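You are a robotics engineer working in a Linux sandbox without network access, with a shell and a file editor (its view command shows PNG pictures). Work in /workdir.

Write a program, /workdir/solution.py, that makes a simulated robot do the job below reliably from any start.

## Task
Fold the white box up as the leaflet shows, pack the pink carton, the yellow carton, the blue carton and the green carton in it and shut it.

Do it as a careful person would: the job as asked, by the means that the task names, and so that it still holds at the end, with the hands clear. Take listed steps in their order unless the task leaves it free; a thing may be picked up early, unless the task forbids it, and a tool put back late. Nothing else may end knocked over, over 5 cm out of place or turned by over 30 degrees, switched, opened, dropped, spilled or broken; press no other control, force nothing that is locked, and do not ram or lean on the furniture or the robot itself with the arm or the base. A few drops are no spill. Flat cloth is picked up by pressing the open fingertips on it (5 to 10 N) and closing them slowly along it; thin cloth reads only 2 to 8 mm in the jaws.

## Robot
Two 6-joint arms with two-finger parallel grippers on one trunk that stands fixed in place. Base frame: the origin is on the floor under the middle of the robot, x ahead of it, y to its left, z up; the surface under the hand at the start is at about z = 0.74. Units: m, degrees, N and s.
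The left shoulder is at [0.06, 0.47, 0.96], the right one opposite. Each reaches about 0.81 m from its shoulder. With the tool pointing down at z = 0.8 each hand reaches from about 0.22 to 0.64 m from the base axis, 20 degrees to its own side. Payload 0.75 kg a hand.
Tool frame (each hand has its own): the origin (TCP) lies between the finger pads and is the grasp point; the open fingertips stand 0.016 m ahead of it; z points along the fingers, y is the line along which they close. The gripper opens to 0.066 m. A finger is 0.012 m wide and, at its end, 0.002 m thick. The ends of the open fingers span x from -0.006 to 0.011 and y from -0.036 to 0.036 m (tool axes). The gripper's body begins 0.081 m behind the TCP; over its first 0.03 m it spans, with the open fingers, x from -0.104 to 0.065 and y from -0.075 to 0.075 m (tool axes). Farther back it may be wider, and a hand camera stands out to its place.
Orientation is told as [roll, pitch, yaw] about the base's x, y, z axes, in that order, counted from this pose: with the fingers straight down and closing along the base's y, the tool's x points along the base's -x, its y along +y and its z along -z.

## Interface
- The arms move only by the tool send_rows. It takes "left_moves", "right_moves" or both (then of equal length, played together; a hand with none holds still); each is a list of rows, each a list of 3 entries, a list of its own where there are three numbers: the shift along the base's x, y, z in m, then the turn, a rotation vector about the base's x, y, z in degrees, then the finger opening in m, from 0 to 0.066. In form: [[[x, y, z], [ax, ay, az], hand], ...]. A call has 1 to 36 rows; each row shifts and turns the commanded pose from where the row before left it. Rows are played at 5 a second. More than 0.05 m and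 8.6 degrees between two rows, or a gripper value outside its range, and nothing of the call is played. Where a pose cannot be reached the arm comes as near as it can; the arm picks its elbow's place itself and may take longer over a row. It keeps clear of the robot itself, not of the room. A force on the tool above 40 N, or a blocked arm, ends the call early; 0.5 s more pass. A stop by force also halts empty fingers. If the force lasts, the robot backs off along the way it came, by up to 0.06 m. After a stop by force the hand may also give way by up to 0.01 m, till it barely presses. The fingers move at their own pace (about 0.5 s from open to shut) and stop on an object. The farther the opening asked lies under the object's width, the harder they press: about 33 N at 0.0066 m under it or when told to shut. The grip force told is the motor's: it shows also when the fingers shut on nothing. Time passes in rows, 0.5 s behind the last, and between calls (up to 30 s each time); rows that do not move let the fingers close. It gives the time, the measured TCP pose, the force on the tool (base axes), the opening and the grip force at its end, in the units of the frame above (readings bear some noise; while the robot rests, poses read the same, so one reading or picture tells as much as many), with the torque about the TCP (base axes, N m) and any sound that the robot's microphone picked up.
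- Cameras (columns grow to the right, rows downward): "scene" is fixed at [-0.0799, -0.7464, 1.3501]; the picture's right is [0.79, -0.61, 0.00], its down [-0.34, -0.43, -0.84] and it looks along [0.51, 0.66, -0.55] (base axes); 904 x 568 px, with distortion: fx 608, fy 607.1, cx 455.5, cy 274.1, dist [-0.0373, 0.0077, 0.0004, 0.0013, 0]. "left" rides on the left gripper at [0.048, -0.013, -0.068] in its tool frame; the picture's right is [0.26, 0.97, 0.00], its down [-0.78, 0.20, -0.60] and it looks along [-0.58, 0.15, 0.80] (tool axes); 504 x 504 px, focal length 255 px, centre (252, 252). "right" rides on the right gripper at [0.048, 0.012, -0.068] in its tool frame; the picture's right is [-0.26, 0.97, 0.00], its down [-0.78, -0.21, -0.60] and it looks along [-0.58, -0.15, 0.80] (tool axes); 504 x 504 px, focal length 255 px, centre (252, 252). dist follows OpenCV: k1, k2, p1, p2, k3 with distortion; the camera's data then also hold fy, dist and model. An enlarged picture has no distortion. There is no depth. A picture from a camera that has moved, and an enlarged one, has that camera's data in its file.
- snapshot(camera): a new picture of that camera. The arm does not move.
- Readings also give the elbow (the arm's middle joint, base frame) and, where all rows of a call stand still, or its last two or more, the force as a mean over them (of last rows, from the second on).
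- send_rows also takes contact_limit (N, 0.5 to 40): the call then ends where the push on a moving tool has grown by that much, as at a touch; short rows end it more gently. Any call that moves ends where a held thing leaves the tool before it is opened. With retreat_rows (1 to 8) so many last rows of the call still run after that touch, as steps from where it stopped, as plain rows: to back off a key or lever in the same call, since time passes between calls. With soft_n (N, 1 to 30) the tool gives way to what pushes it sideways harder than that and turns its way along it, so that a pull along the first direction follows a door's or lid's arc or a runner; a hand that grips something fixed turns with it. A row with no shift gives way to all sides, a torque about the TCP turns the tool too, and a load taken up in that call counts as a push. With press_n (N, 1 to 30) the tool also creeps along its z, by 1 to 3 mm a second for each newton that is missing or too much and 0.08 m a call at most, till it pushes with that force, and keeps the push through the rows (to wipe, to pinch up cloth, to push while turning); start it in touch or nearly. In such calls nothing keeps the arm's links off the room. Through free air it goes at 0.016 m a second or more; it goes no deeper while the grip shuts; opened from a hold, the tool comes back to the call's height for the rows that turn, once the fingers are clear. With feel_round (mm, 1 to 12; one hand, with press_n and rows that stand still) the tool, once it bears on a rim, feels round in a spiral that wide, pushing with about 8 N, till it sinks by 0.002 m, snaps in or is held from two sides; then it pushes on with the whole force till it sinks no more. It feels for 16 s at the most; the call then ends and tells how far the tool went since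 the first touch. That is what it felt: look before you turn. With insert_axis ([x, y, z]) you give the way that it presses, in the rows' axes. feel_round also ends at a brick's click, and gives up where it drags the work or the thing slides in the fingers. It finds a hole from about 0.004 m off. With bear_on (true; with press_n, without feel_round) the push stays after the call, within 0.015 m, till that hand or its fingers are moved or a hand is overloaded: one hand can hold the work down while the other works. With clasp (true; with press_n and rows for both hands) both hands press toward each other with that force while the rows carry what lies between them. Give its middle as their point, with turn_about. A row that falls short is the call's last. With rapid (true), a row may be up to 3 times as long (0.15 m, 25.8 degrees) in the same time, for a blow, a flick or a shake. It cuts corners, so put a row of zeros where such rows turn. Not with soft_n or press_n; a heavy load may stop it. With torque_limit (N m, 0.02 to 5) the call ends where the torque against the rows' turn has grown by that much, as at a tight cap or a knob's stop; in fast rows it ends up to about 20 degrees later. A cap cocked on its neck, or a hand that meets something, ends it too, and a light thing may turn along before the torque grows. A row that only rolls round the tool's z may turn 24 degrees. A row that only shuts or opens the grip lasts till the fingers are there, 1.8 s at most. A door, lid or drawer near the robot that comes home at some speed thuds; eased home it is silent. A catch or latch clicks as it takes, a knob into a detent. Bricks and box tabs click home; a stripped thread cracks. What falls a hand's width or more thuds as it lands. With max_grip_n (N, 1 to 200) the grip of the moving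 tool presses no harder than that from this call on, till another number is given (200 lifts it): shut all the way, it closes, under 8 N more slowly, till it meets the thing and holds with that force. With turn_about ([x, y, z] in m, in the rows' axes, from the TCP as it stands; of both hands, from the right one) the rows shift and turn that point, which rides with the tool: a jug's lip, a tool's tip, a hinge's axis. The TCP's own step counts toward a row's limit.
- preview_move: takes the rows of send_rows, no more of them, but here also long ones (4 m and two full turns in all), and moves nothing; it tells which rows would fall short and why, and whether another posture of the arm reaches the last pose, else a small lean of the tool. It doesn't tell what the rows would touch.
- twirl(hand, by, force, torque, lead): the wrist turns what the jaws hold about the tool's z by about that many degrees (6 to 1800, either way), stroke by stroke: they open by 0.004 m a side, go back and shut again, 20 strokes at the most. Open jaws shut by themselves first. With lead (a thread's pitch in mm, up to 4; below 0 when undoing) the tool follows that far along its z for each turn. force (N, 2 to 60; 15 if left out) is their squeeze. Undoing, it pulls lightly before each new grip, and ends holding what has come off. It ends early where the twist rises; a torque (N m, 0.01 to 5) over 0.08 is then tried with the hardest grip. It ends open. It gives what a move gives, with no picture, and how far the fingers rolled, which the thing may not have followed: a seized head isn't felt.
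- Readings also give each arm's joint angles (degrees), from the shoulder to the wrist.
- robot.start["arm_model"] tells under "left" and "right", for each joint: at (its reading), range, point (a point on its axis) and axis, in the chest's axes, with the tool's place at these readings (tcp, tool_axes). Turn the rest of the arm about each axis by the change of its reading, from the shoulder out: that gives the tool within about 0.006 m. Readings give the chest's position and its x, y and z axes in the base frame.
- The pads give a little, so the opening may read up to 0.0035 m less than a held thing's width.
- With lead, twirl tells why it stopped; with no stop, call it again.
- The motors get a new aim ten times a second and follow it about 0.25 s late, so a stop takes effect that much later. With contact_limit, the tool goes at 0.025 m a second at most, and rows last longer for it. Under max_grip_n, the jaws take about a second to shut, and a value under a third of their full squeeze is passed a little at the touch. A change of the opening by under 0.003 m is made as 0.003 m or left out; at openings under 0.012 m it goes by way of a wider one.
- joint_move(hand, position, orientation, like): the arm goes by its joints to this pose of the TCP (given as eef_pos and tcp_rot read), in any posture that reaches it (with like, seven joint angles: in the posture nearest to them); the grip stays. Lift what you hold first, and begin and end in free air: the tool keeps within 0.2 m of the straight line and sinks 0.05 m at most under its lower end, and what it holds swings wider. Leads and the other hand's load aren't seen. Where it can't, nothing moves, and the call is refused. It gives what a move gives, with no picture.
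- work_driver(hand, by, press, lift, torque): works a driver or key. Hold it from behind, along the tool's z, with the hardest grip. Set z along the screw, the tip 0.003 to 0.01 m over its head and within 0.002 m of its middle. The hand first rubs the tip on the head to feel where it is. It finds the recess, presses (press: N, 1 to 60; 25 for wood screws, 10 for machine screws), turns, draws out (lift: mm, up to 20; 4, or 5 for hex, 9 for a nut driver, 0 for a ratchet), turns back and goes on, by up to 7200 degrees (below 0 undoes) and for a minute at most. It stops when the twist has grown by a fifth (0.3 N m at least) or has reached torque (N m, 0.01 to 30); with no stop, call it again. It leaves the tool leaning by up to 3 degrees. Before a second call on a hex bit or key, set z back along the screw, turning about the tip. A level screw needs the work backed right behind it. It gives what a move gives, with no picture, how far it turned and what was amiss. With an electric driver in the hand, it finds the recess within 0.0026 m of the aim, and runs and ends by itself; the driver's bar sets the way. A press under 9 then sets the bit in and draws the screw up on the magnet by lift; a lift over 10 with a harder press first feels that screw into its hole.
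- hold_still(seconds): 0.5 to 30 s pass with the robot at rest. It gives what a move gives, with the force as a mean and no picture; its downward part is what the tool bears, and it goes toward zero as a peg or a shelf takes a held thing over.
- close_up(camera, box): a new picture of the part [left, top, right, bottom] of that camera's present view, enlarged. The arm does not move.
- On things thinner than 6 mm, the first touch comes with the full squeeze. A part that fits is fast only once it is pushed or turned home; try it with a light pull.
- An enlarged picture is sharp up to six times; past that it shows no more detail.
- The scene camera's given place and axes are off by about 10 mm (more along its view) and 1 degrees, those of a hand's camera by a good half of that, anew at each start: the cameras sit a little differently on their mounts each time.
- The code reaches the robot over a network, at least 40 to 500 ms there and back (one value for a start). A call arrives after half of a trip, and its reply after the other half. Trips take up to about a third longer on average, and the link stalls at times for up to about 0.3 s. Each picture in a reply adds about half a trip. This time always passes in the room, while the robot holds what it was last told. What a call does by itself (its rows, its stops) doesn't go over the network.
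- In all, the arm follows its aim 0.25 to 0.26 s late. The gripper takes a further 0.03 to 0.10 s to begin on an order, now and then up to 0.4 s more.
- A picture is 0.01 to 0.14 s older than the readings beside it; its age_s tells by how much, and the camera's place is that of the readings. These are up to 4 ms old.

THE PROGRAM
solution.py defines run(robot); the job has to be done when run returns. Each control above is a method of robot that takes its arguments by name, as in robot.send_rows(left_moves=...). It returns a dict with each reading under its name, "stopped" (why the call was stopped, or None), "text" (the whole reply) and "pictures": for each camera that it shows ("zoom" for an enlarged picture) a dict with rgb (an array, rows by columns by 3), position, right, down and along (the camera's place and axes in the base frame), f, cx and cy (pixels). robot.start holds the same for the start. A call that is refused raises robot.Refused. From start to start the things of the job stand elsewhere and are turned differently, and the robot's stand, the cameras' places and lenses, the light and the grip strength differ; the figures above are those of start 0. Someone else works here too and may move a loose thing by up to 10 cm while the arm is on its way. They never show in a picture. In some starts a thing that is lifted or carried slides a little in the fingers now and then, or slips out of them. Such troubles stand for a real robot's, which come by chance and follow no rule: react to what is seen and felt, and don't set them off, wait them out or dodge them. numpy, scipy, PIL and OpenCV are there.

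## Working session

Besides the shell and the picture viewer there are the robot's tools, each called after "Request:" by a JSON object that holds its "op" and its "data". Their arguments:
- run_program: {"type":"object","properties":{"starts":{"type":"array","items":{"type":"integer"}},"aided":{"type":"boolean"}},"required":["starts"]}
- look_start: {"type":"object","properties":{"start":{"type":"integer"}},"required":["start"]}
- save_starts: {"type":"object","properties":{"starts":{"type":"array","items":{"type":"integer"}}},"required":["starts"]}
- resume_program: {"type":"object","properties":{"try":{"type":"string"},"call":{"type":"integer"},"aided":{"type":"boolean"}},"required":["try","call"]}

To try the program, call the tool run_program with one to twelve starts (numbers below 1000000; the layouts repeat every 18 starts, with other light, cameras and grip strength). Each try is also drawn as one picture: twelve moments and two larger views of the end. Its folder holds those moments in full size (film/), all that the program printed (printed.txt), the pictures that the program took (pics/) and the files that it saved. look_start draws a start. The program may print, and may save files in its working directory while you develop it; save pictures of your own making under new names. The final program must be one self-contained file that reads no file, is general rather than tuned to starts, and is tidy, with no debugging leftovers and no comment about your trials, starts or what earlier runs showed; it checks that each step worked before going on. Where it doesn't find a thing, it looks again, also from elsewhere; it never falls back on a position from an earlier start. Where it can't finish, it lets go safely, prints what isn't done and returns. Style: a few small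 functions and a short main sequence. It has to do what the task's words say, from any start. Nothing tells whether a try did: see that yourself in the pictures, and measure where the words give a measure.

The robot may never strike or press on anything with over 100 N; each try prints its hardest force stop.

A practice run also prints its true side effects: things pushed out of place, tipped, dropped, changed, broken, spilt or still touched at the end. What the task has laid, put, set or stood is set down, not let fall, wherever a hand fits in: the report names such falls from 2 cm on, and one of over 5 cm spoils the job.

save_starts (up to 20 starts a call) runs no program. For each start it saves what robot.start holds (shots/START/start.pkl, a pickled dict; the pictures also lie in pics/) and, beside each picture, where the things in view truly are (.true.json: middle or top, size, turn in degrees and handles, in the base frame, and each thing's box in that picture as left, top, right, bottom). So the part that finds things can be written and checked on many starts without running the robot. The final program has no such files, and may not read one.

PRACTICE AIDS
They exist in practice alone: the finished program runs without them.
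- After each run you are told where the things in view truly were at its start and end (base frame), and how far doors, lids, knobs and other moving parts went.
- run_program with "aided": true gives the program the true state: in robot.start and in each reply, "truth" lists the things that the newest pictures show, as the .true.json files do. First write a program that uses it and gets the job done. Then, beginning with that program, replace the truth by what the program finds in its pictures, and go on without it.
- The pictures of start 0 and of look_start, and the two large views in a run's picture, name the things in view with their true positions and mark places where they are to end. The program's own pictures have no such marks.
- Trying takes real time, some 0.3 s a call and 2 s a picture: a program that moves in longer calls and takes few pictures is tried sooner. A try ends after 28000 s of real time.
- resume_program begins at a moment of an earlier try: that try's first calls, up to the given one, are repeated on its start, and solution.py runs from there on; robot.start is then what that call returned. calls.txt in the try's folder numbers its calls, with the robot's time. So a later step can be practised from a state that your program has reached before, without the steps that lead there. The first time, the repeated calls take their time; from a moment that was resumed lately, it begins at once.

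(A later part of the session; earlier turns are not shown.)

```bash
    make_room(cell, lambda: {0: [(cell.right, on_base(cell, 0, 28))] + poses()})
    cell.travel(cell.right, on_base(cell, 10))
    cell.move(cell.right, [on_base(cell, 0, press) for press in (2, 28)])
    cell.travel(cell.left, front_section(cell).pose(MIDDLE, 75, 125, 0, OPEN))
    if not cell.look(cell.left, 14, 3, least=0.42):
        raise Failed('the box is not where it was')


def push_front_wall(cell, start):
    cell.move(cell.left, [under_front_wall(cell, start - 6, 20)], shift=15)
    cell.move(cell.left, [under_front_wall(cell, front) for front in np.linspace(start - 2, 87, 5)], shift=7)
    peek(cell, front_section(cell), 'f87')


def leave_front_wall(cell, crease):
    cell.park(cell.left)
    cell.move(cell.right, [cell.right.goal()._replace(p=cell.right.goal().p + Z * rise, press=np.zeros(3))
                           for rise in (0, 25)])
    cell.inspect((0, -70), crease=crease)


def raise_front_wall(cell):
    """Lift the front wall by the inner wall, till the outer fingertip fits under it and can push it upright."""
    left, start = cell.left, cell.angle('front wall')
    hold_base(cell, lambda: [(left, pose) for pose in (
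        on_inner_wall(cell, 0, 40), on_inner_wall(cell, 52, 0), under_front_wall(cell, 16, 20), under_front_wall(cell, 87))])
    if start < 20:
        cell.move(left, [on_inner_wall(cell, start, 40, reach) for reach in (70, 38)], shift=15)
        cell.move(left, [on_inner_wall(cell, start, 0)], max_grip_n=12)
        cell.move(left, [on_inner_wall(cell, front, 0) for front in np.linspace(start, 52, 5)], shift=7)
        peek(cell, front_section(cell), 'lift')
        cell.wait(0.5)
        cell.move(left, [on_inner_wall(cell, front, 0) for front in (40, 28)], shift=7)
        cell.move(left, [on_inner_wall(cell, 28, OPEN)] * 2 + [front_section(cell).pose(OUTER, 72, 25, 20, OPEN)],
                  shift=15, max_grip_n=200)
    push_front_wall(cell, max(start, 22))
    cell.wait(1.5)
    cell.move(left, [under_front_wall(cell, 60, 8), under_front_wall(cell, 60, 45)], shift=12)
    leave_front_wall(cell, Crease('front wall', 0, 80))


def roll_inner_wall(cell):
    """Push the inner wall down into the box with the inner fingertip, while the outer backs the front wall."""
    def go(aim, force):
        cell.move(cell.left, [rolling(cell, aim, force)], shift=5, angle=4)
        x, z = front_section(cell).tip(INNER) - (-2, 57)
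        peek(cell, front_section(cell), '%d/%d' % (aim, force))
        return atan2(-x, z) % 360

    angle, press = [go(aim, 0) for aim in (58, 78, 98)][-1], 8
    for _ in range(20):
        before, angle = angle, go(min(angle + 12, 168), press * (sin(angle) + 0.4 * (angle > 130)))
        if cell.left.opening < 18:
            return
        press = min(24, press + 4 * (angle < before + 6))
    raise Failed('the inner wall does not roll in')


def press_tabs_home(cell):
    """Bear on the wall top with the right hand, while the left works the tabs over their slots till they click."""
    left, right, holding = cell.left, cell.right, cell.left.goal()
    cell.move(right, [on_base(cell), on_base(cell, 15), on_base(cell, 90), over_wall_top(cell, 70, 105, OPEN, y=-10),
                      over_wall_top(cell, 88, 105, OPEN)])
    for name, angle in (('front wall', 90), ('wall top', 45), ('inner wall', 125), ('left side', 88),
                        ('right side', 88), ('left front ear', 90), ('right front ear', 90)):
        cell.expect(name, angle, 3)
    cell.look(right, 12, 4, least=0.42)
    cell.move(right, [over_wall_top(cell, 80, 72)])
    right.trim()
    cell.move(right, [over_wall_top(cell, 80, 63)], shift=5)
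    press, clicks = bear_down(cell, right, over_wall_top(cell, 80, 57)), cell.clicks
    for gap in (30, 0, 20, 30, 0, 20, 30, 0, 20):
        press = firmer(right, press)
        cell.move(right, [over_wall_top(cell, 80, 57, 0, press + 4, -74.5)] * 2)
        cell.move(left, [holding._replace(gap=gap)] * 4, max_grip_n=28)
        peek(cell, front_section(cell), 'g%s' % gap); log('   right', (right.pose().p - cell.at(80, -76, 57)), right.force, press)
        if cell.clicks > clicks + 1 and gap:
            return True
    return False


def lock_front_wall(cell):
    """Push the front wall upright, roll the inner wall in and press its tabs into their slots."""
    left, right = cell.left, cell.right
    hold_base(cell, lambda: [(right, over_wall_top(cell, 80, 57, 0, 26)), (left, rolling(cell, 58)), (left, rolling(cell, 150)),
                             (left, under_front_wall(cell, cell.angle('front wall') - 6, 20))])
    push_front_wall(cell, cell.angle('front wall'))
    roll_inner_wall(cell)
    locked, holding = press_tabs_home(cell), left.goal()._replace(press=np.zeros(3))
    cell.move(left, [holding._replace(gap=26 if locked else OPEN, p=holding.p + Z * rise) for rise in (0, 0, 3, 100)],
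              shift=12, max_grip_n=200)
    for name, angle in (('wall top', 84 if locked else 35), ('inner wall', 96 if locked else 75)):
        cell.expect(name, angle, 4)
    leave_front_wall(cell, Crease('front wall', 35, 92))
    if locked:
        cell.travel(right, over_wall_top(cell, 10, 68))
        press = bear_down(cell, right, over_wall_top(cell, 10, 56))
        cell.move(right, [over_wall_top(cell, 10, 56, 0, firmer(right, press) + 5)] * 3)
        peek(cell, front_section(cell), 'second')
        cell.move(right, [over_wall_top(cell, 10, z) for z in (57, 80)])
        cell.expect('wall top', 88, 2)
        cell.expect('inner wall', 92, 2)
        cell.inspect((0, -70), crease=Crease('front wall', 35, 92))
E
cat > src/e_pack.py <<'E'


# ---------------------------------------------------------------- the cartons

CARTON_SIZE = 56, 38, 22
CORNERS = np.array(list(product((-0.5, 0.5), repeat=3)))
COMPASS = heading(np.arange(0, 360, 12))
SPOTS = {'pink': (-40, 36), 'yellow': (40, 36), 'blue': (-40, -30), 'green': (40, -30)}
Carton = namedtuple('Carton', 'centre yaw size misfit')


def fit_carton(camera, outline, table):
    """The carton whose outline in the picture comes nearest to this one."""
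    extents, choices = (outline @ COMPASS).max(0) - 0.3, []
    ray = camera.R @ (*(outline.mean(0) - camera.centre) / camera.f, 1)
    if ray[2] > -0.25:
        return None
    x, y, _ = camera.eye + ray * (table + 20 - camera.eye[2]) / ray[2]
    for turns, yaw in product(range(3), (0, 60, 120)):
        height = CARTON_SIZE[2 - turns]
        size = np.array([*(length for length in CARTON_SIZE if length != height), height])

        def misses(v):
            corners = pixels(camera, v[:3] + CORNERS * size @ turn(Z * -v[3]))
            return np.r_[(corners @ COMPASS).max(0) - extents, (v[2] - height / 2 - table - 6) / 1.5]

        fit = least_squares(misses, [x, y, table + 6 + height / 2, yaw], loss='soft_l1')
        misfit = np.sqrt(np.mean(fit.fun ** 2)) * np.linalg.norm(fit.x[:3] - camera.eye) / camera.f
        choices.append(Carton(fit.x[:3], fit.x[3], size, misfit + 0.4 * bool(turns)))
    return min(choices, key=lambda carton: carton.misfit)


def see_carton(cell, view, colour):
    """The carton of this colour in a picture, or None."""
    camera, mask = view.camera(cell.x), np.uint8(carton_colours(view.rgb)[colour] & view.mount.clear)
    mask = cv2.morphologyEx(mask, cv2.MORPH_OPEN, np.ones((3, 3)))
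    count, labels, stats, _ = cv2.connectedComponentsWithStats(cv2.dilate(mask, np.ones((9, 9))))
    cartons = [fit_carton(camera, np.argwhere(mask * (labels == i))[:, ::-1], cell.x[CENTRE][2])
               for i in range(1, count) if stats[i, cv2.CC_STAT_AREA] > 400]
    near = [c for c in cartons if c and c.misfit < 9 and np.linalg.norm(c.centre - SHOULDER['left']) < 900]
    return min(near, key=lambda carton: carton.misfit, default=None)


def leaning_toward(way, lean):
    """Axes of a hand whose fingers slant this way, its camera under them."""
    return turn(Z * way) @ turn(Y * -lean) @ pointing_down(Y)


def look_for_carton(cell, colour, point, height):
    """Point the left hand's camera at this place, and tell what it shows of a carton."""
    way = atan2(*(point - SHOULDER['left'])[1::-1])
    poses = [Pose(point + Z * height - level(way) * back, leaning_toward(way + spin, lean), OPEN)
             for back, lean in ((10, 0), (40, 12), (80, 24), (130, 36), (200, 40)) for spin in (0, 50, -50)]
    cell.travel(cell.left, max(poses, key=lambda pose: min(cell.room(cell.left, pose), 10)))
    view = cell.view(cell.left)
    for each in SPOTS:
        cell.cartons[each] = see_carton(cell, view, each) or cell.cartons.get(each)
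    return see_carton(cell, view, colour)


def find_carton(cell, colour):
    """Look for a carton where it was last seen, then all over the table, and measure it from close by."""
    lookouts = [np.array([x, y, cell.x[CENTRE][2]]) for x, y in
                ((450, 220), (560, 140), (330, 230), (600, 300), (400, 40), (480, 360), (350, -100), (480, -80))]
    for point in [None] + lookouts:
        carton = cell.cartons.get(colour) if point is None else look_for_carton(cell, colour, point, 230)
        for height in (120, 150, 100):
            carton = carton and look_for_carton(cell, colour, carton.centre, height)
            log('carton', colour, carton)
            if carton and carton.misfit < 2.2:
                return carton
    raise Failed(f'the {colour} carton is not to be seen')


def carton_grip(cell, carton):
    """How to hold a carton across its width: leaning as it will be set down, or as much more as the reach asks."""
    point = carton.centre + Z * (carton.size[2] / 2 - 14)
    choices = [(Pose(point - level(way) * (lean - 12) / 2.5, leaning_toward(way, lean), carton.size[1] + 20), way, lean)
               for lean, skew in ((22, 0), (30, 0), (30, 12), (30, -12), (38, 0), (38, 15), (38, -15), (44, 15), (44, -15))
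               for way in (carton.yaw + skew, carton.yaw + skew + 180)]
    return max(choices, key=lambda choice: min(cell.room(cell.left, choice[0]._replace(p=choice[0].p + Z * 25)), 6))


def in_box(cell, colour, rise=0.0, gap=0):
    return Pose(cell.at(SPOTS[colour][0], SPOTS[colour][1] - 4, 12 + rise), leaning_toward(cell.x[YAW] + 90, 22), gap)


def is_packed(cell, carton):
    x, y, z = (carton.centre - cell.at(0, 0)) @ turn(Z * cell.x[YAW])
    return abs(x) < 66 and -48 < y < 54 and z + carton.size[2] / 2 < 48


def move_carton(cell, colour):
    """Take a carton from where it lies and set it down in its corner of the box."""
    arm, carton = cell.left, find_carton(cell, colour)
    if is_packed(cell, carton):
        return
    (grip, _, lean), width = carton_grip(cell, carton), carton.size[1]
    cell.travel(arm, grip._replace(p=grip.p + Z * 35))
    cell.move(arm, [grip], shift=12)
    cell.move(arm, [grip._replace(gap=0)], max_grip_n=6)
    ctrace(cell, colour, 'grip')
    rise = (CARTON_SIZE[0] / 2 + 10) * sin(lean - 22) + carton.size[2] - 22
    if (abs(arm.opening - width) < 7 and cell.move(arm, [grip._replace(p=grip.p + Z * 30, gap=0)], shift=10)
            and cell.travel(arm, in_box(cell, colour, 62 + rise), 20 + rise) and arm.opening > width - 7):
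        cell.move(arm, [in_box(cell, colour, rise)], shift=10)
        cell.cartons[colour] = carton._replace(centre=cell.at(*SPOTS[colour], 14))
        ctrace(cell, colour, 'down')
    pose = arm.goal()._replace(gap=width + 11)
    cell.move(arm, [pose, pose, pose._replace(p=pose.p + Z * 60)], shift=15, max_grip_n=200)
    find_carton(cell, colour)


def pack(cell, colour):
    def stroke():
        if make_room(cell, lambda: {True: [(cell.left, in_box(cell, each, 0, 50)) for each in SPOTS]}):
            cell.park(cell.right)
            move_carton(cell, colour)

    cell.repeat(stroke, lambda: cell.cartons.get(colour) and is_packed(cell, cell.cartons[colour]), 5,
                f'the {colour} carton is not in the box')
E
cat > src/f_lid.py <<'E'


# ---------------------------------------------------------------- the lid

LID_HINGE, LID = np.array([-3, 55.0]), 152.2


def on_wall_top(cell, rise=0.0, press=0.0):
    """The left hand's open fingertips on the front wall, the hand leaning out of the lid's way."""
    return Pose(cell.at(58, -77.5, 60.5 + rise), turn(cell.way(45, 0)) @ pointing_down(cell.way(1, 0)), 44, -Z * press)


def on_flap(cell, side, angle, gap, reach=26):
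    """The right hand holding the lid's flap, with the lid at this angle from the table."""
    slope = cell.angle('lid flap') + angle * 1.1
    place = 205 * heading(angle) + reach * heading(slope) + (0, HALF_CARD)
    return Section(cell, cell.right, (0, 81.5), (0, 1), side).pose(MIDDLE, *place, 90 - slope, gap)


def behind_lid(cell, angle, reach, lean):
    y, z = reach * heading(angle) + 4 * heading(angle - 90)
    return Pose(cell.at(-45, 81.5 + y, HALF_CARD + z), leaning_out(cell, -lean), 0)


def on_lid(slope, reach):
    """A point of the lid's outer face, in the section through its crease."""
    return LID_HINGE + reach * heading(slope) + HALF_CARD * heading(slope + 90)


def lid_section(cell):
    return Section(cell, cell.right, (-45, 81.5), (0, -1), 1)


def pushing(cell, slope, reach, lean, gap):
    return lid_section(cell).pose(INNER, *on_lid(slope, reach), lean, gap)


def hooking(cell, slope, flap, reach):
    """One fingertip on the lid at this slope, the other on its flap at this angle."""
    x, z = (LID_HINGE + LID * heading(slope) + 29 * heading(slope - flap) + HALF_CARD * heading(slope - flap + 90)
            - on_lid(slope, reach))
    return pushing(cell, slope, reach, atan2(-z, x), min(OPEN, np.hypot(x, z)))


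def lid_plans(cell):
    poses = [behind_lid(cell, 4, 245, 40), behind_lid(cell, 90, 160, 55), pushing(cell, 90, 110, -55, 0),
             pushing(cell, 45, 110, -52, OPEN), hooking(cell, 29, 112, 98), hooking(cell, 12, 112, 95)]
    return {side: [(cell.left, on_wall_top(cell, 0, 20))] + [(cell.right, pose) for pose in poses + [
        on_flap(cell, side, 0, 36), on_flap(cell, side, 50, 0)]] for side in (1, -1)}


def pin_wall_top(cell):
    cell.travel(cell.left, on_wall_top(cell)._replace(p=cell.at(40, -130, 130), gap=OPEN))
    cell.look(cell.left, 12, 4, least=0.42)
    cell.move(cell.left, [on_wall_top(cell, rise) for rise in (30, 7)])
    cell.left.trim()
    cell.move(cell.left, [on_wall_top(cell, 0, press) for press in (2, 20)])
    log('pin', cell.left.force, cell.left.pose().p - on_wall_top(cell, 0).p)


def lift_lid(cell, side):
    """Lift the lid by its flap, so that it stays high enough for the fingers to pass under its end."""
    arm = cell.right
    cell.travel(arm, on_flap(cell, side, 0, OPEN, 75))
    cell.confirm(arm)
    cell.move(arm, [on_flap(cell, side, 0, 36, reach) for reach in (60, 26)], shift=15)
    cell.move(arm, [on_flap(cell, side, 0, 0)], max_grip_n=10)
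    cell.move(arm, [on_flap(cell, side, angle, 0) for angle in range(10, 51, 10)], shift=14)
    peek(cell, lid_section(cell), 'lifted')
    cell.wait(1)
    cell.move(arm, [on_flap(cell, side, angle, 0) for angle in (40, 30, 18)], shift=14)
    cell.move(arm, [on_flap(cell, side, 18, 36, reach) for reach in (26, 26, 65)], shift=15, max_grip_n=200)
    peek(cell, lid_section(cell), 'let go')


def raise_lid(cell):
    """Push the lid and the back wall upright from behind, with the fingers shut."""
    cell.travel(cell.right, behind_lid(cell, 4, 245, 40), 80)
    cell.move(cell.right, [behind_lid(cell, *pose) for pose in (
        (4, 188, 40), (25, 188, 40), (45, 183, 42), (65, 174, 48), (80, 162, 55), (90, 160, 55))], shift=14)
    peek(cell, lid_section(cell), 'raised')


def tuck_flap(cell):
    """Lower the lid under one fingertip, while the other bends the flap in, till its edge is behind the front wall."""
    arm, free = cell.right, cell.angle('lid flap')
    cell.move(arm, [pushing(cell, slope, 110, -55, 0) for slope in (90, 75, 60, 45)], shift=12)
    cell.move(arm, [pushing(cell, 45, 110, -52, OPEN)], shift=4, max_grip_n=200)
    cell.move(arm, [hooking(cell, 42, free - 15, 110), hooking(cell, 38, free + 5, 110)], shift=5, angle=4)
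    for pose in ((34, 100, 104), (29, 112, 98), (24, 116, 95), (19, 118, 95), (15, 116, 95), (12, 112, 95)):
        arm.trim()
        cell.move(arm, [hooking(cell, *pose)], shift=5, angle=4)
        peek(cell, lid_section(cell), 'h%d/%d' % pose[:2])
    cell.move(arm, [pushing(cell, 11, 95, 5, OPEN), pushing(cell, 10, 95, -15, OPEN)], shift=5)
    cell.move(arm, [pushing(cell, slope, 100, -15, OPEN) for slope in (6, 2, 0)], shift=5)
    peek(cell, lid_section(cell), 'shut')


def shut_lid(cell):
    side = make_room(cell, lambda: lid_plans(cell))
    cell.park(cell.right)
    pin_wall_top(cell)
    lift_lid(cell, side)
    raise_lid(cell)
    tuck_flap(cell)
    cell.move(cell.left, [on_wall_top(cell), on_wall_top(cell, 8), on_wall_top(cell)._replace(p=cell.at(58, -200, 150))])
    cell.wait(3)
    cell.move(cell.right, [lid_section(cell).pose(INNER, 95, z, -15, OPEN) for z in (65, 130)], shift=10)
    for name, angle in (('back wall', 89), ('lid', 90), ('lid flap', 90), ('left lid wing', 90), ('right lid wing', 90)):
        cell.expect(name, angle, 3)
    cell.park(cell.left)
    cell.inspect((0, 0), crease=Crease('lid', 30, 96))
E
cat > src/g_main.py <<'E'


# ---------------------------------------------------------------- the job

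def far_first(cell, part):
    return sorted((f'{side} {part}' for side in ('left', 'right')), key=lambda name: -cell.at(*PANELS[name].crease)[0])


def fold_walls(cell):
    for name in far_first(cell, 'side'):
        fold_flap(cell, name, 78, 90, limit=140)
        cell.repeat(lambda: turn_box_round(cell), lambda: abs(wrap(cell.x[YAW] - 180)) < 45, 8, 'the box is not turned')
    for name in far_first(cell, 'front ear') + far_first(cell, 'back ear'):
        fold_ear(cell, name)
    fold_flap(cell, 'inner wall', 56, 68)
    cell.repeat(lambda: raise_front_wall(cell), lambda: cell.angle('front wall') > 40, 4,
                'the front wall is not raised', 'front wall')
    cell.repeat(lambda: lock_front_wall(cell), lambda: cell.angle('front wall') > 84, 4,
                'the front wall is not locked', 'front wall')


def fold_lid(cell):
    for name in far_first(cell, 'lid wing'):
        fold_flap(cell, name, 92, 103)
    fold_flap(cell, 'lid flap', 64, 78)


def run(robot):
    cell = Cell(robot)
    try:
        survey(cell)
        fold_walls(cell)
        fold_lid(cell)
        for colour in SPOTS:
            pack(cell, colour)
        shut_lid(cell)
    except Failed as trouble:
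        print(f'Not done: {trouble}.')
    cell.hands_off()
E
python3 - <<'E'
p='/workdir/dev/devtools.py'
open(p,'w').write('''

# ======== development only
import pickle, builtins, time
np.set_printoptions(precision=1, suppress=True, linewidth=170)
_log=open('log.txt','w')
def log(*a):
    builtins.print(*a,file=_log); _log.flush()
def print(*a): log('PRINT',*a); builtins.print(*a)
TRUTH={}
def note(r):
    for t in r.get('truth',[]) or []: TRUTH[t['name'].replace('white box ','')]=t
def short(n): return ''.join(w[0] for w in n.split())
def true_angles(r=None):
    T={t['name'].replace('white box ',''):t for t in (r or {}).get('truth',[]) or []} if r else TRUTH
    return ' '.join('%s=%.1f'%(short(k),t['now']) for k,t in sorted(T.items()) if 'now' in t and abs(t['now'])>0.15)
def save(c):
    d={k:v for k,v in c.__dict__.items() if k in ('x','covariance','obstacles','table_edge','clicks','memo')}; d['cartons']={k:v and tuple(v) for k,v in c.cartons.items()}
    with open('states.pkl','ab') as f: pickle.dump((c.reply['clock'],d,{h:(tuple(m.camera),zlib.compress(np.packbits(m.clear)),m.misfit) for h,m in c.mounts.items()},[{k:(tuple(v) if k=='last' else v) for k,v in a.__dict__.items()} for a in c.arms]),f)
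import zlib
_move,_look,_init,_recover,_view=Cell.move,Cell.look,Cell.__init__,Cell.recover,Cell.view
def _i(c,robot):
    _init(c,robot); note(robot.start)
    if 'SAVED' in globals():
        _,d,m,arms=SAVED; c.__dict__.update(d); c.cartons={k:v and Carton(*v) for k,v in c.cartons.items()}
        c.mounts={h:Mount(Camera(*v[0]),np.unpackbits(np.frombuffer(zlib.decompress(v[1]),np.uint8) if isinstance(v[1],bytes) else v[1]).reshape(504,504)>0,v[2]) for h,v in m.items()}
        for a,d in zip(c.arms,arms): a.__dict__.update(d); a.last=Pose(*a.last)
def _r(c,arm):
    log('   STOP t%.0f'%c.reply['clock'],(c.reply['stopped'] or '')[:75],[v for k,v in c.reply.items() if 'out of reach' in k],arm.hand[0],arm.pose().p,arm.force)
    _recover(c,arm)
def _m(c,arm,poses,*a,**k):
    ok=_move(c,arm,poses,*a,**k); note(c.reply)
    s=[(k,v) for k,v in c.reply.items() if ('sound' in k or 'heard' in k) and v]
    if s: log('   SOUND t%.0f'%c.reply['clock'],s)
    save(c); return ok
NLOOK=[0]; GOT={}
def _v(c,arm,picture=None):
    GOT.clear()
    if not picture: GOT.update(c.robot.snapshot(camera=arm.hand)); picture=GOT['pictures'][arm.hand]; c.reply['clock']=GOT['clock']
    else: GOT.update(c.robot.start)
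    note(GOT); NLOOK[0]+=1; view=_view(c,arm,picture)
    c.dump=dict(x=c.x.copy(),cov=c.covariance.copy(),hand=arm.hand,q=view.q,png=cv2.imencode('.png',view.rgb)[1],mount=(tuple(view.mount.camera),np.packbits(view.mount.clear),view.mount.misfit),other=tuple(c.other(arm).pose()),a=(),k={},truth=GOT.get('truth'),edge=c.table_edge)
    pickle.dump(c.dump,open('look%03d.pkl'%NLOOK[0],'wb'))
    return view
def _l(c,arm,*a,**k):
    ok=_look(c,arm,*a,**k); k.pop('picture',None)
    view,x,exp,found=c.sight,c.fit.x,c.fit.expected,c.fit.found; t=TRUTH.get('white box')
    err='err %s %.0f'%(x[18:20]-np.array(t['centre'][:2])*1e3,wrap(x[YAW]-t['yaw'])) if t and any(u['name']=='white box' for u in GOT.get('truth') or []) else ''
    log('look%d'%NLOOK[0],arm.hand[0],'t%.0f'%c.reply['clock'],'ok' if ok else 'FAIL','%.2f/%d'%(c.fit.share,len(exp)),x[18:22],err,'|',' '.join('%s=%.0f'%(short(n),v) for n,v in zip(NAMES[1:],x[ANGLES]) if abs(v)>1),'| true',true_angles(GOT))
    im=view.rgb[...,::-1].copy(); cam=view.camera(x); uv=pixels(cam,rim_points(*place_panels(x[CENTRE],x[YAW],x[ANGLES]),slice(None)))
    for i in exp: cv2.circle(im,tuple(np.int32(uv[i]+.5).tolist()),1,(0,200,0) if i in found else (0,0,255),-1)
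    cv2.imwrite('look%03d.jpg'%NLOOK[0],im)
    c.dump.update(a=tuple(tuple(v) if isinstance(v,tuple) else v for v in a),k={n:tuple(v) if isinstance(v,tuple) else v for n,v in k.items()},after=x)
    pickle.dump(c.dump,open('look%03d.pkl'%NLOOK[0],'wb'))
    save(c); return ok
Cell.move,Cell.look,Cell.__init__,Cell.recover,Cell.view=_m,_l,_i,_r,_v
def _wrap(name,before,after=None):
    f=globals()[name]
    def g(c,*a,**k):
        log(name.upper(),'t%.0f'%c.reply['clock'],before(c,*a)); r=f(c,*a,**k)
        return r
    globals()[name]=g
_wrap('slide_box',lambda c,g,p:'%s -> %s %s'%(c.x[PLACE],p,'drag'*int(g.press.any())))
for _n in ('fold_flap','fold_ear','pack'): _wrap(_n,lambda c,n,*a:n)
for _n in ('raise_front_wall','lock_front_wall','shut_lid'): _wrap(_n,lambda c,*a:'')
_room=make_room
def make_room(c,plans):
    key=_room(c,plans); r=room_at(c,c.x[PLACE][None],plans()[key])[0]
    if r<4: log('   TIGHT',key,'%.0f'%r)
    return key
def trace(c,S,tag,name):
    if name in('wall top','inner wall'): name='wall top,inner wall'
    a=S.arm
    log('%-6s t%.0f'%(tag,c.reply['clock']),S.point[::-1][abs(S.point[0])<60] if tag[0]=='P' else '',S.side if tag[0]=='P' else '','o',S.tip(1),'i',S.tip(-1),'l %.1f'%S.lean(),'F',np.array([a.force@S.out,a.force@S.axis,a.force[2]]).round().astype(int),'g %.1f/%.0f'%(a.opening,a.grip))
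def scene(c,box=None):
    if 'truth' not in c.robot.start: return ''
    r=c.robot.close_up(camera='scene',box=box) if box else c.robot.snapshot(camera='scene'); note(r); t=TRUTH['white box']
    return '%s %s %s'%(true_angles(r),(np.array(t['centre'])*1e3).round().astype(int),t['yaw'])
def etrace(c,a,name,pose):
    p,R=a.pose()[:2]
    log('ear t%.0f'%c.reply['clock'],'err',p-pose.p,turn_vector(R@pose.R.T),'F',a.force,c.left.force[2],'g %.1f/%.0f'%(a.opening,a.grip),scene(c))
def peek(c,S,tag,box=None):
    a=S.arm
    log('%-6s t%.0f'%(tag,c.reply['clock']),'o',S.tip(1),'i',S.tip(-1),'l %.0f'%S.lean(),'F',np.array([a.force@S.out,a.force@S.axis,a.force[2]]).round().astype(int),'g %.0f/%.0f'%(a.opening,a.grip),scene(c,box))
def ctrace(c,colour,tag):
    a=c.left; scene(c); t=TRUTH.get(colour+' carton')
    log(tag,'t%.0f'%c.reply['clock'],a.pose().p,a.pose().p-a.goal().p,a.force,'g %.1f/%.0f'%(a.opening,a.grip),t and (np.array(t['centre'])*1e3,t['yaw']))
''')
E
cat > dev/replay.py <<'E'
"""replay.py rundir [first last]: run the saved looks through the present vision"""
import sys,pickle,glob,time,os
exec(''.join(open(f).read() for f in sorted(glob.glob('/workdir/src/*.py'))))
np.set_printoptions(precision=1,suppress=True,linewidth=200)
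def short(n): return ''.join(w[0] for w in n.split())
FAR=Pose(np.array([0,2000,2000.]),np.eye(3),66)
def load(f):
    d=pickle.load(open(f,'rb'))
    m=d['mount']; d['mnt']=mount=Mount(Camera(*m[0]),np.unpackbits(m[1]).reshape(504,504)>0,m[2])
    o=d.get('other',FAR); o=Pose(*o) if len(o)>2 else Pose(*o,66)
    d['view']=View(d['hand'],d['q'],mount,d['x'],o,{'rgb':cv2.imdecode(d['png'],1)})
    d['T']={t['name'].replace('white box ',''):t for t in d['truth'] or []}
    if 'creases' in d['k']: cr=d['k'].pop('creases'); d['k']['crease']=cr[0] if cr else None
    if len(d['a'])>2:
        cr=d['a'][2]; d['k']['crease']=(cr[0] if isinstance(cr[0],tuple) else cr) if cr else None; d['a']=d['a'][:2]
    if d['k'].get('crease'): d['k']['crease']=Crease(*d['k']['crease'])
    return d
def draw(view,x,exp,found,name):
    im=view.rgb[...,::-1].copy(); uv=pixels(view.camera(x),rim_points(*place_panels(x[CENTRE],x[YAW],x[ANGLES]),slice(None)))
    for i in exp: cv2.circle(im,tuple(np.int32(uv[i]+.5).tolist()),1,(0,200,0) if i in found else (0,0,255),-1)
    cv2.imwrite(name,im)
def errors(c,d):
    x=c.fit.x; t=d['T'].get('white box')
    e=np.r_[x[18:20]-np.array(t['centre'][:2])*1e3,wrap(x[YAW]-t['yaw'])] if t else np.zeros(3)
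    return e,{short(n):(round(v),round(d['T'][n]['now'])) for n,v in zip(NAMES[1:],x[ANGLES]) if 'now' in d['T'].get(n,{}) and abs(v-d['T'][n]['now'])>4}
def report(n,ok,c,d,t0):
    f=c.fit
    print(n,'ok' if ok else 'FAIL','%d/%d %.2f'%(len(f.found),len(f.expected),f.share),*errors(c,d),'%.1fs'%(time.time()-t0))
    os.makedirs('/workdir/pics/rp',exist_ok=True); draw(c.sight,f.x,f.expected,f.found,'/workdir/pics/rp/%s.jpg'%n)
def cell_of(d):
    c=Cell.__new__(Cell); c.x,c.covariance=d['x'].copy(),d['cov'].copy(); c.arms=[]; c.view=lambda arm,p=None:d['view']; c.obstacles=[]; c.table_edge=d.get('edge',0); c.cartons={}; return c
if __name__=='__main__':
    fs=sorted(glob.glob(sys.argv[1]+'/look*.pkl'))
    if len(sys.argv)>2: fs=fs[int(sys.argv[2])-1:int(sys.argv[3])]
    for f in fs:
        d=load(f)
        if not d['a']: continue
        c=cell_of(d); t0=time.time()
        ok=c.look(None,*d['a'],**d['k']); report(os.path.basename(f)[4:-4],ok,c,d,t0)
E
sed -i 's/c.view=lambda arm:v;/c.view=lambda arm,p=None:v;/' dev/an15.py; : > dev/xc.py
cat > dev/an19.py <<'E'
import sys; sys.path.insert(0,'/workdir/dev')
from an15 import *
def picture(c,V):
    P=np.insert(TABLE_GRID,2,740,-1); acc=np.zeros(P.shape); n=np.zeros(P.shape[:2])
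    for v in V:
        cam=v.camera(c.x); uv=np.float32(pixels(cam,P)); ok=v.shows(uv)&((P-cam.eye)@cam.R[:,2]>20)
        acc+=cv2.remap(v.rgb[...,::-1].copy(),uv[...,0],uv[...,1],1)*ok[...,None]; n+=ok
    im=np.uint8(acc/np.maximum(n,1)[...,None]); d=c.clearance(P); im[(d<0)&(d>-4)]=(0,0,255); im[(d<-4)&(c.clearance(P+Z*40)>0)&(np.indices(d.shape).sum(0)%5==0)]=(0,255,0)
    return cv2.resize(im[::-1,::-1],None,fx=1.75,fy=1.75)
if __name__=='__main__':
    ims=[]; out={}
    for s in (1,5,6,7,9,12,14,17):
        c,V,_=surveyed(s); c.table_edge=min(c.at(x,0)[0] for x in (-149.5,149.5))-15
        c.obstacles=list(find_obstacles(c,V)); print(s,[len(o) for o in c.obstacles],c.table_edge); ims.append(picture(c,V)); out[s]=(c.x,c.obstacles,c.table_edge)
    pickle.dump(out,open('/tmp/maps.pkl','wb'))
    cv2.imwrite('pics/s.png',np.vstack([np.hstack((ims+[ims[0]*0])[i:i+3]) for i in range(0,9,3)]))
E
export OMP_NUM_THREADS=1 OPENBLAS_NUM_THREADS=1; time python3 dev/an19.py
```

```text
r True r True l True l False l True 1 [9, 9] 107.27739837932495
r True r True l True l True l False 5 [6, 7, 10, 8] 295.83201746864506
r True r True l True l True l False 6 [6, 10, 5] 226.97507800353634
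r True r True l True l True l False 7 [10, 10] 135.03239810932968
r True r True l True l False l False 9 [10, 10] 110.80497155228156
r True r True l True l False l False 12 [7, 9] 231.73296001693546
r True r True l False l True l False 14 [10, 7, 7] 119.69141126320025
r True r True l True l False l False 17 [7, 5, 8] 274.9693463620664
real	0m42.508s
user	0m41.721s
sys	0m0.671s
```

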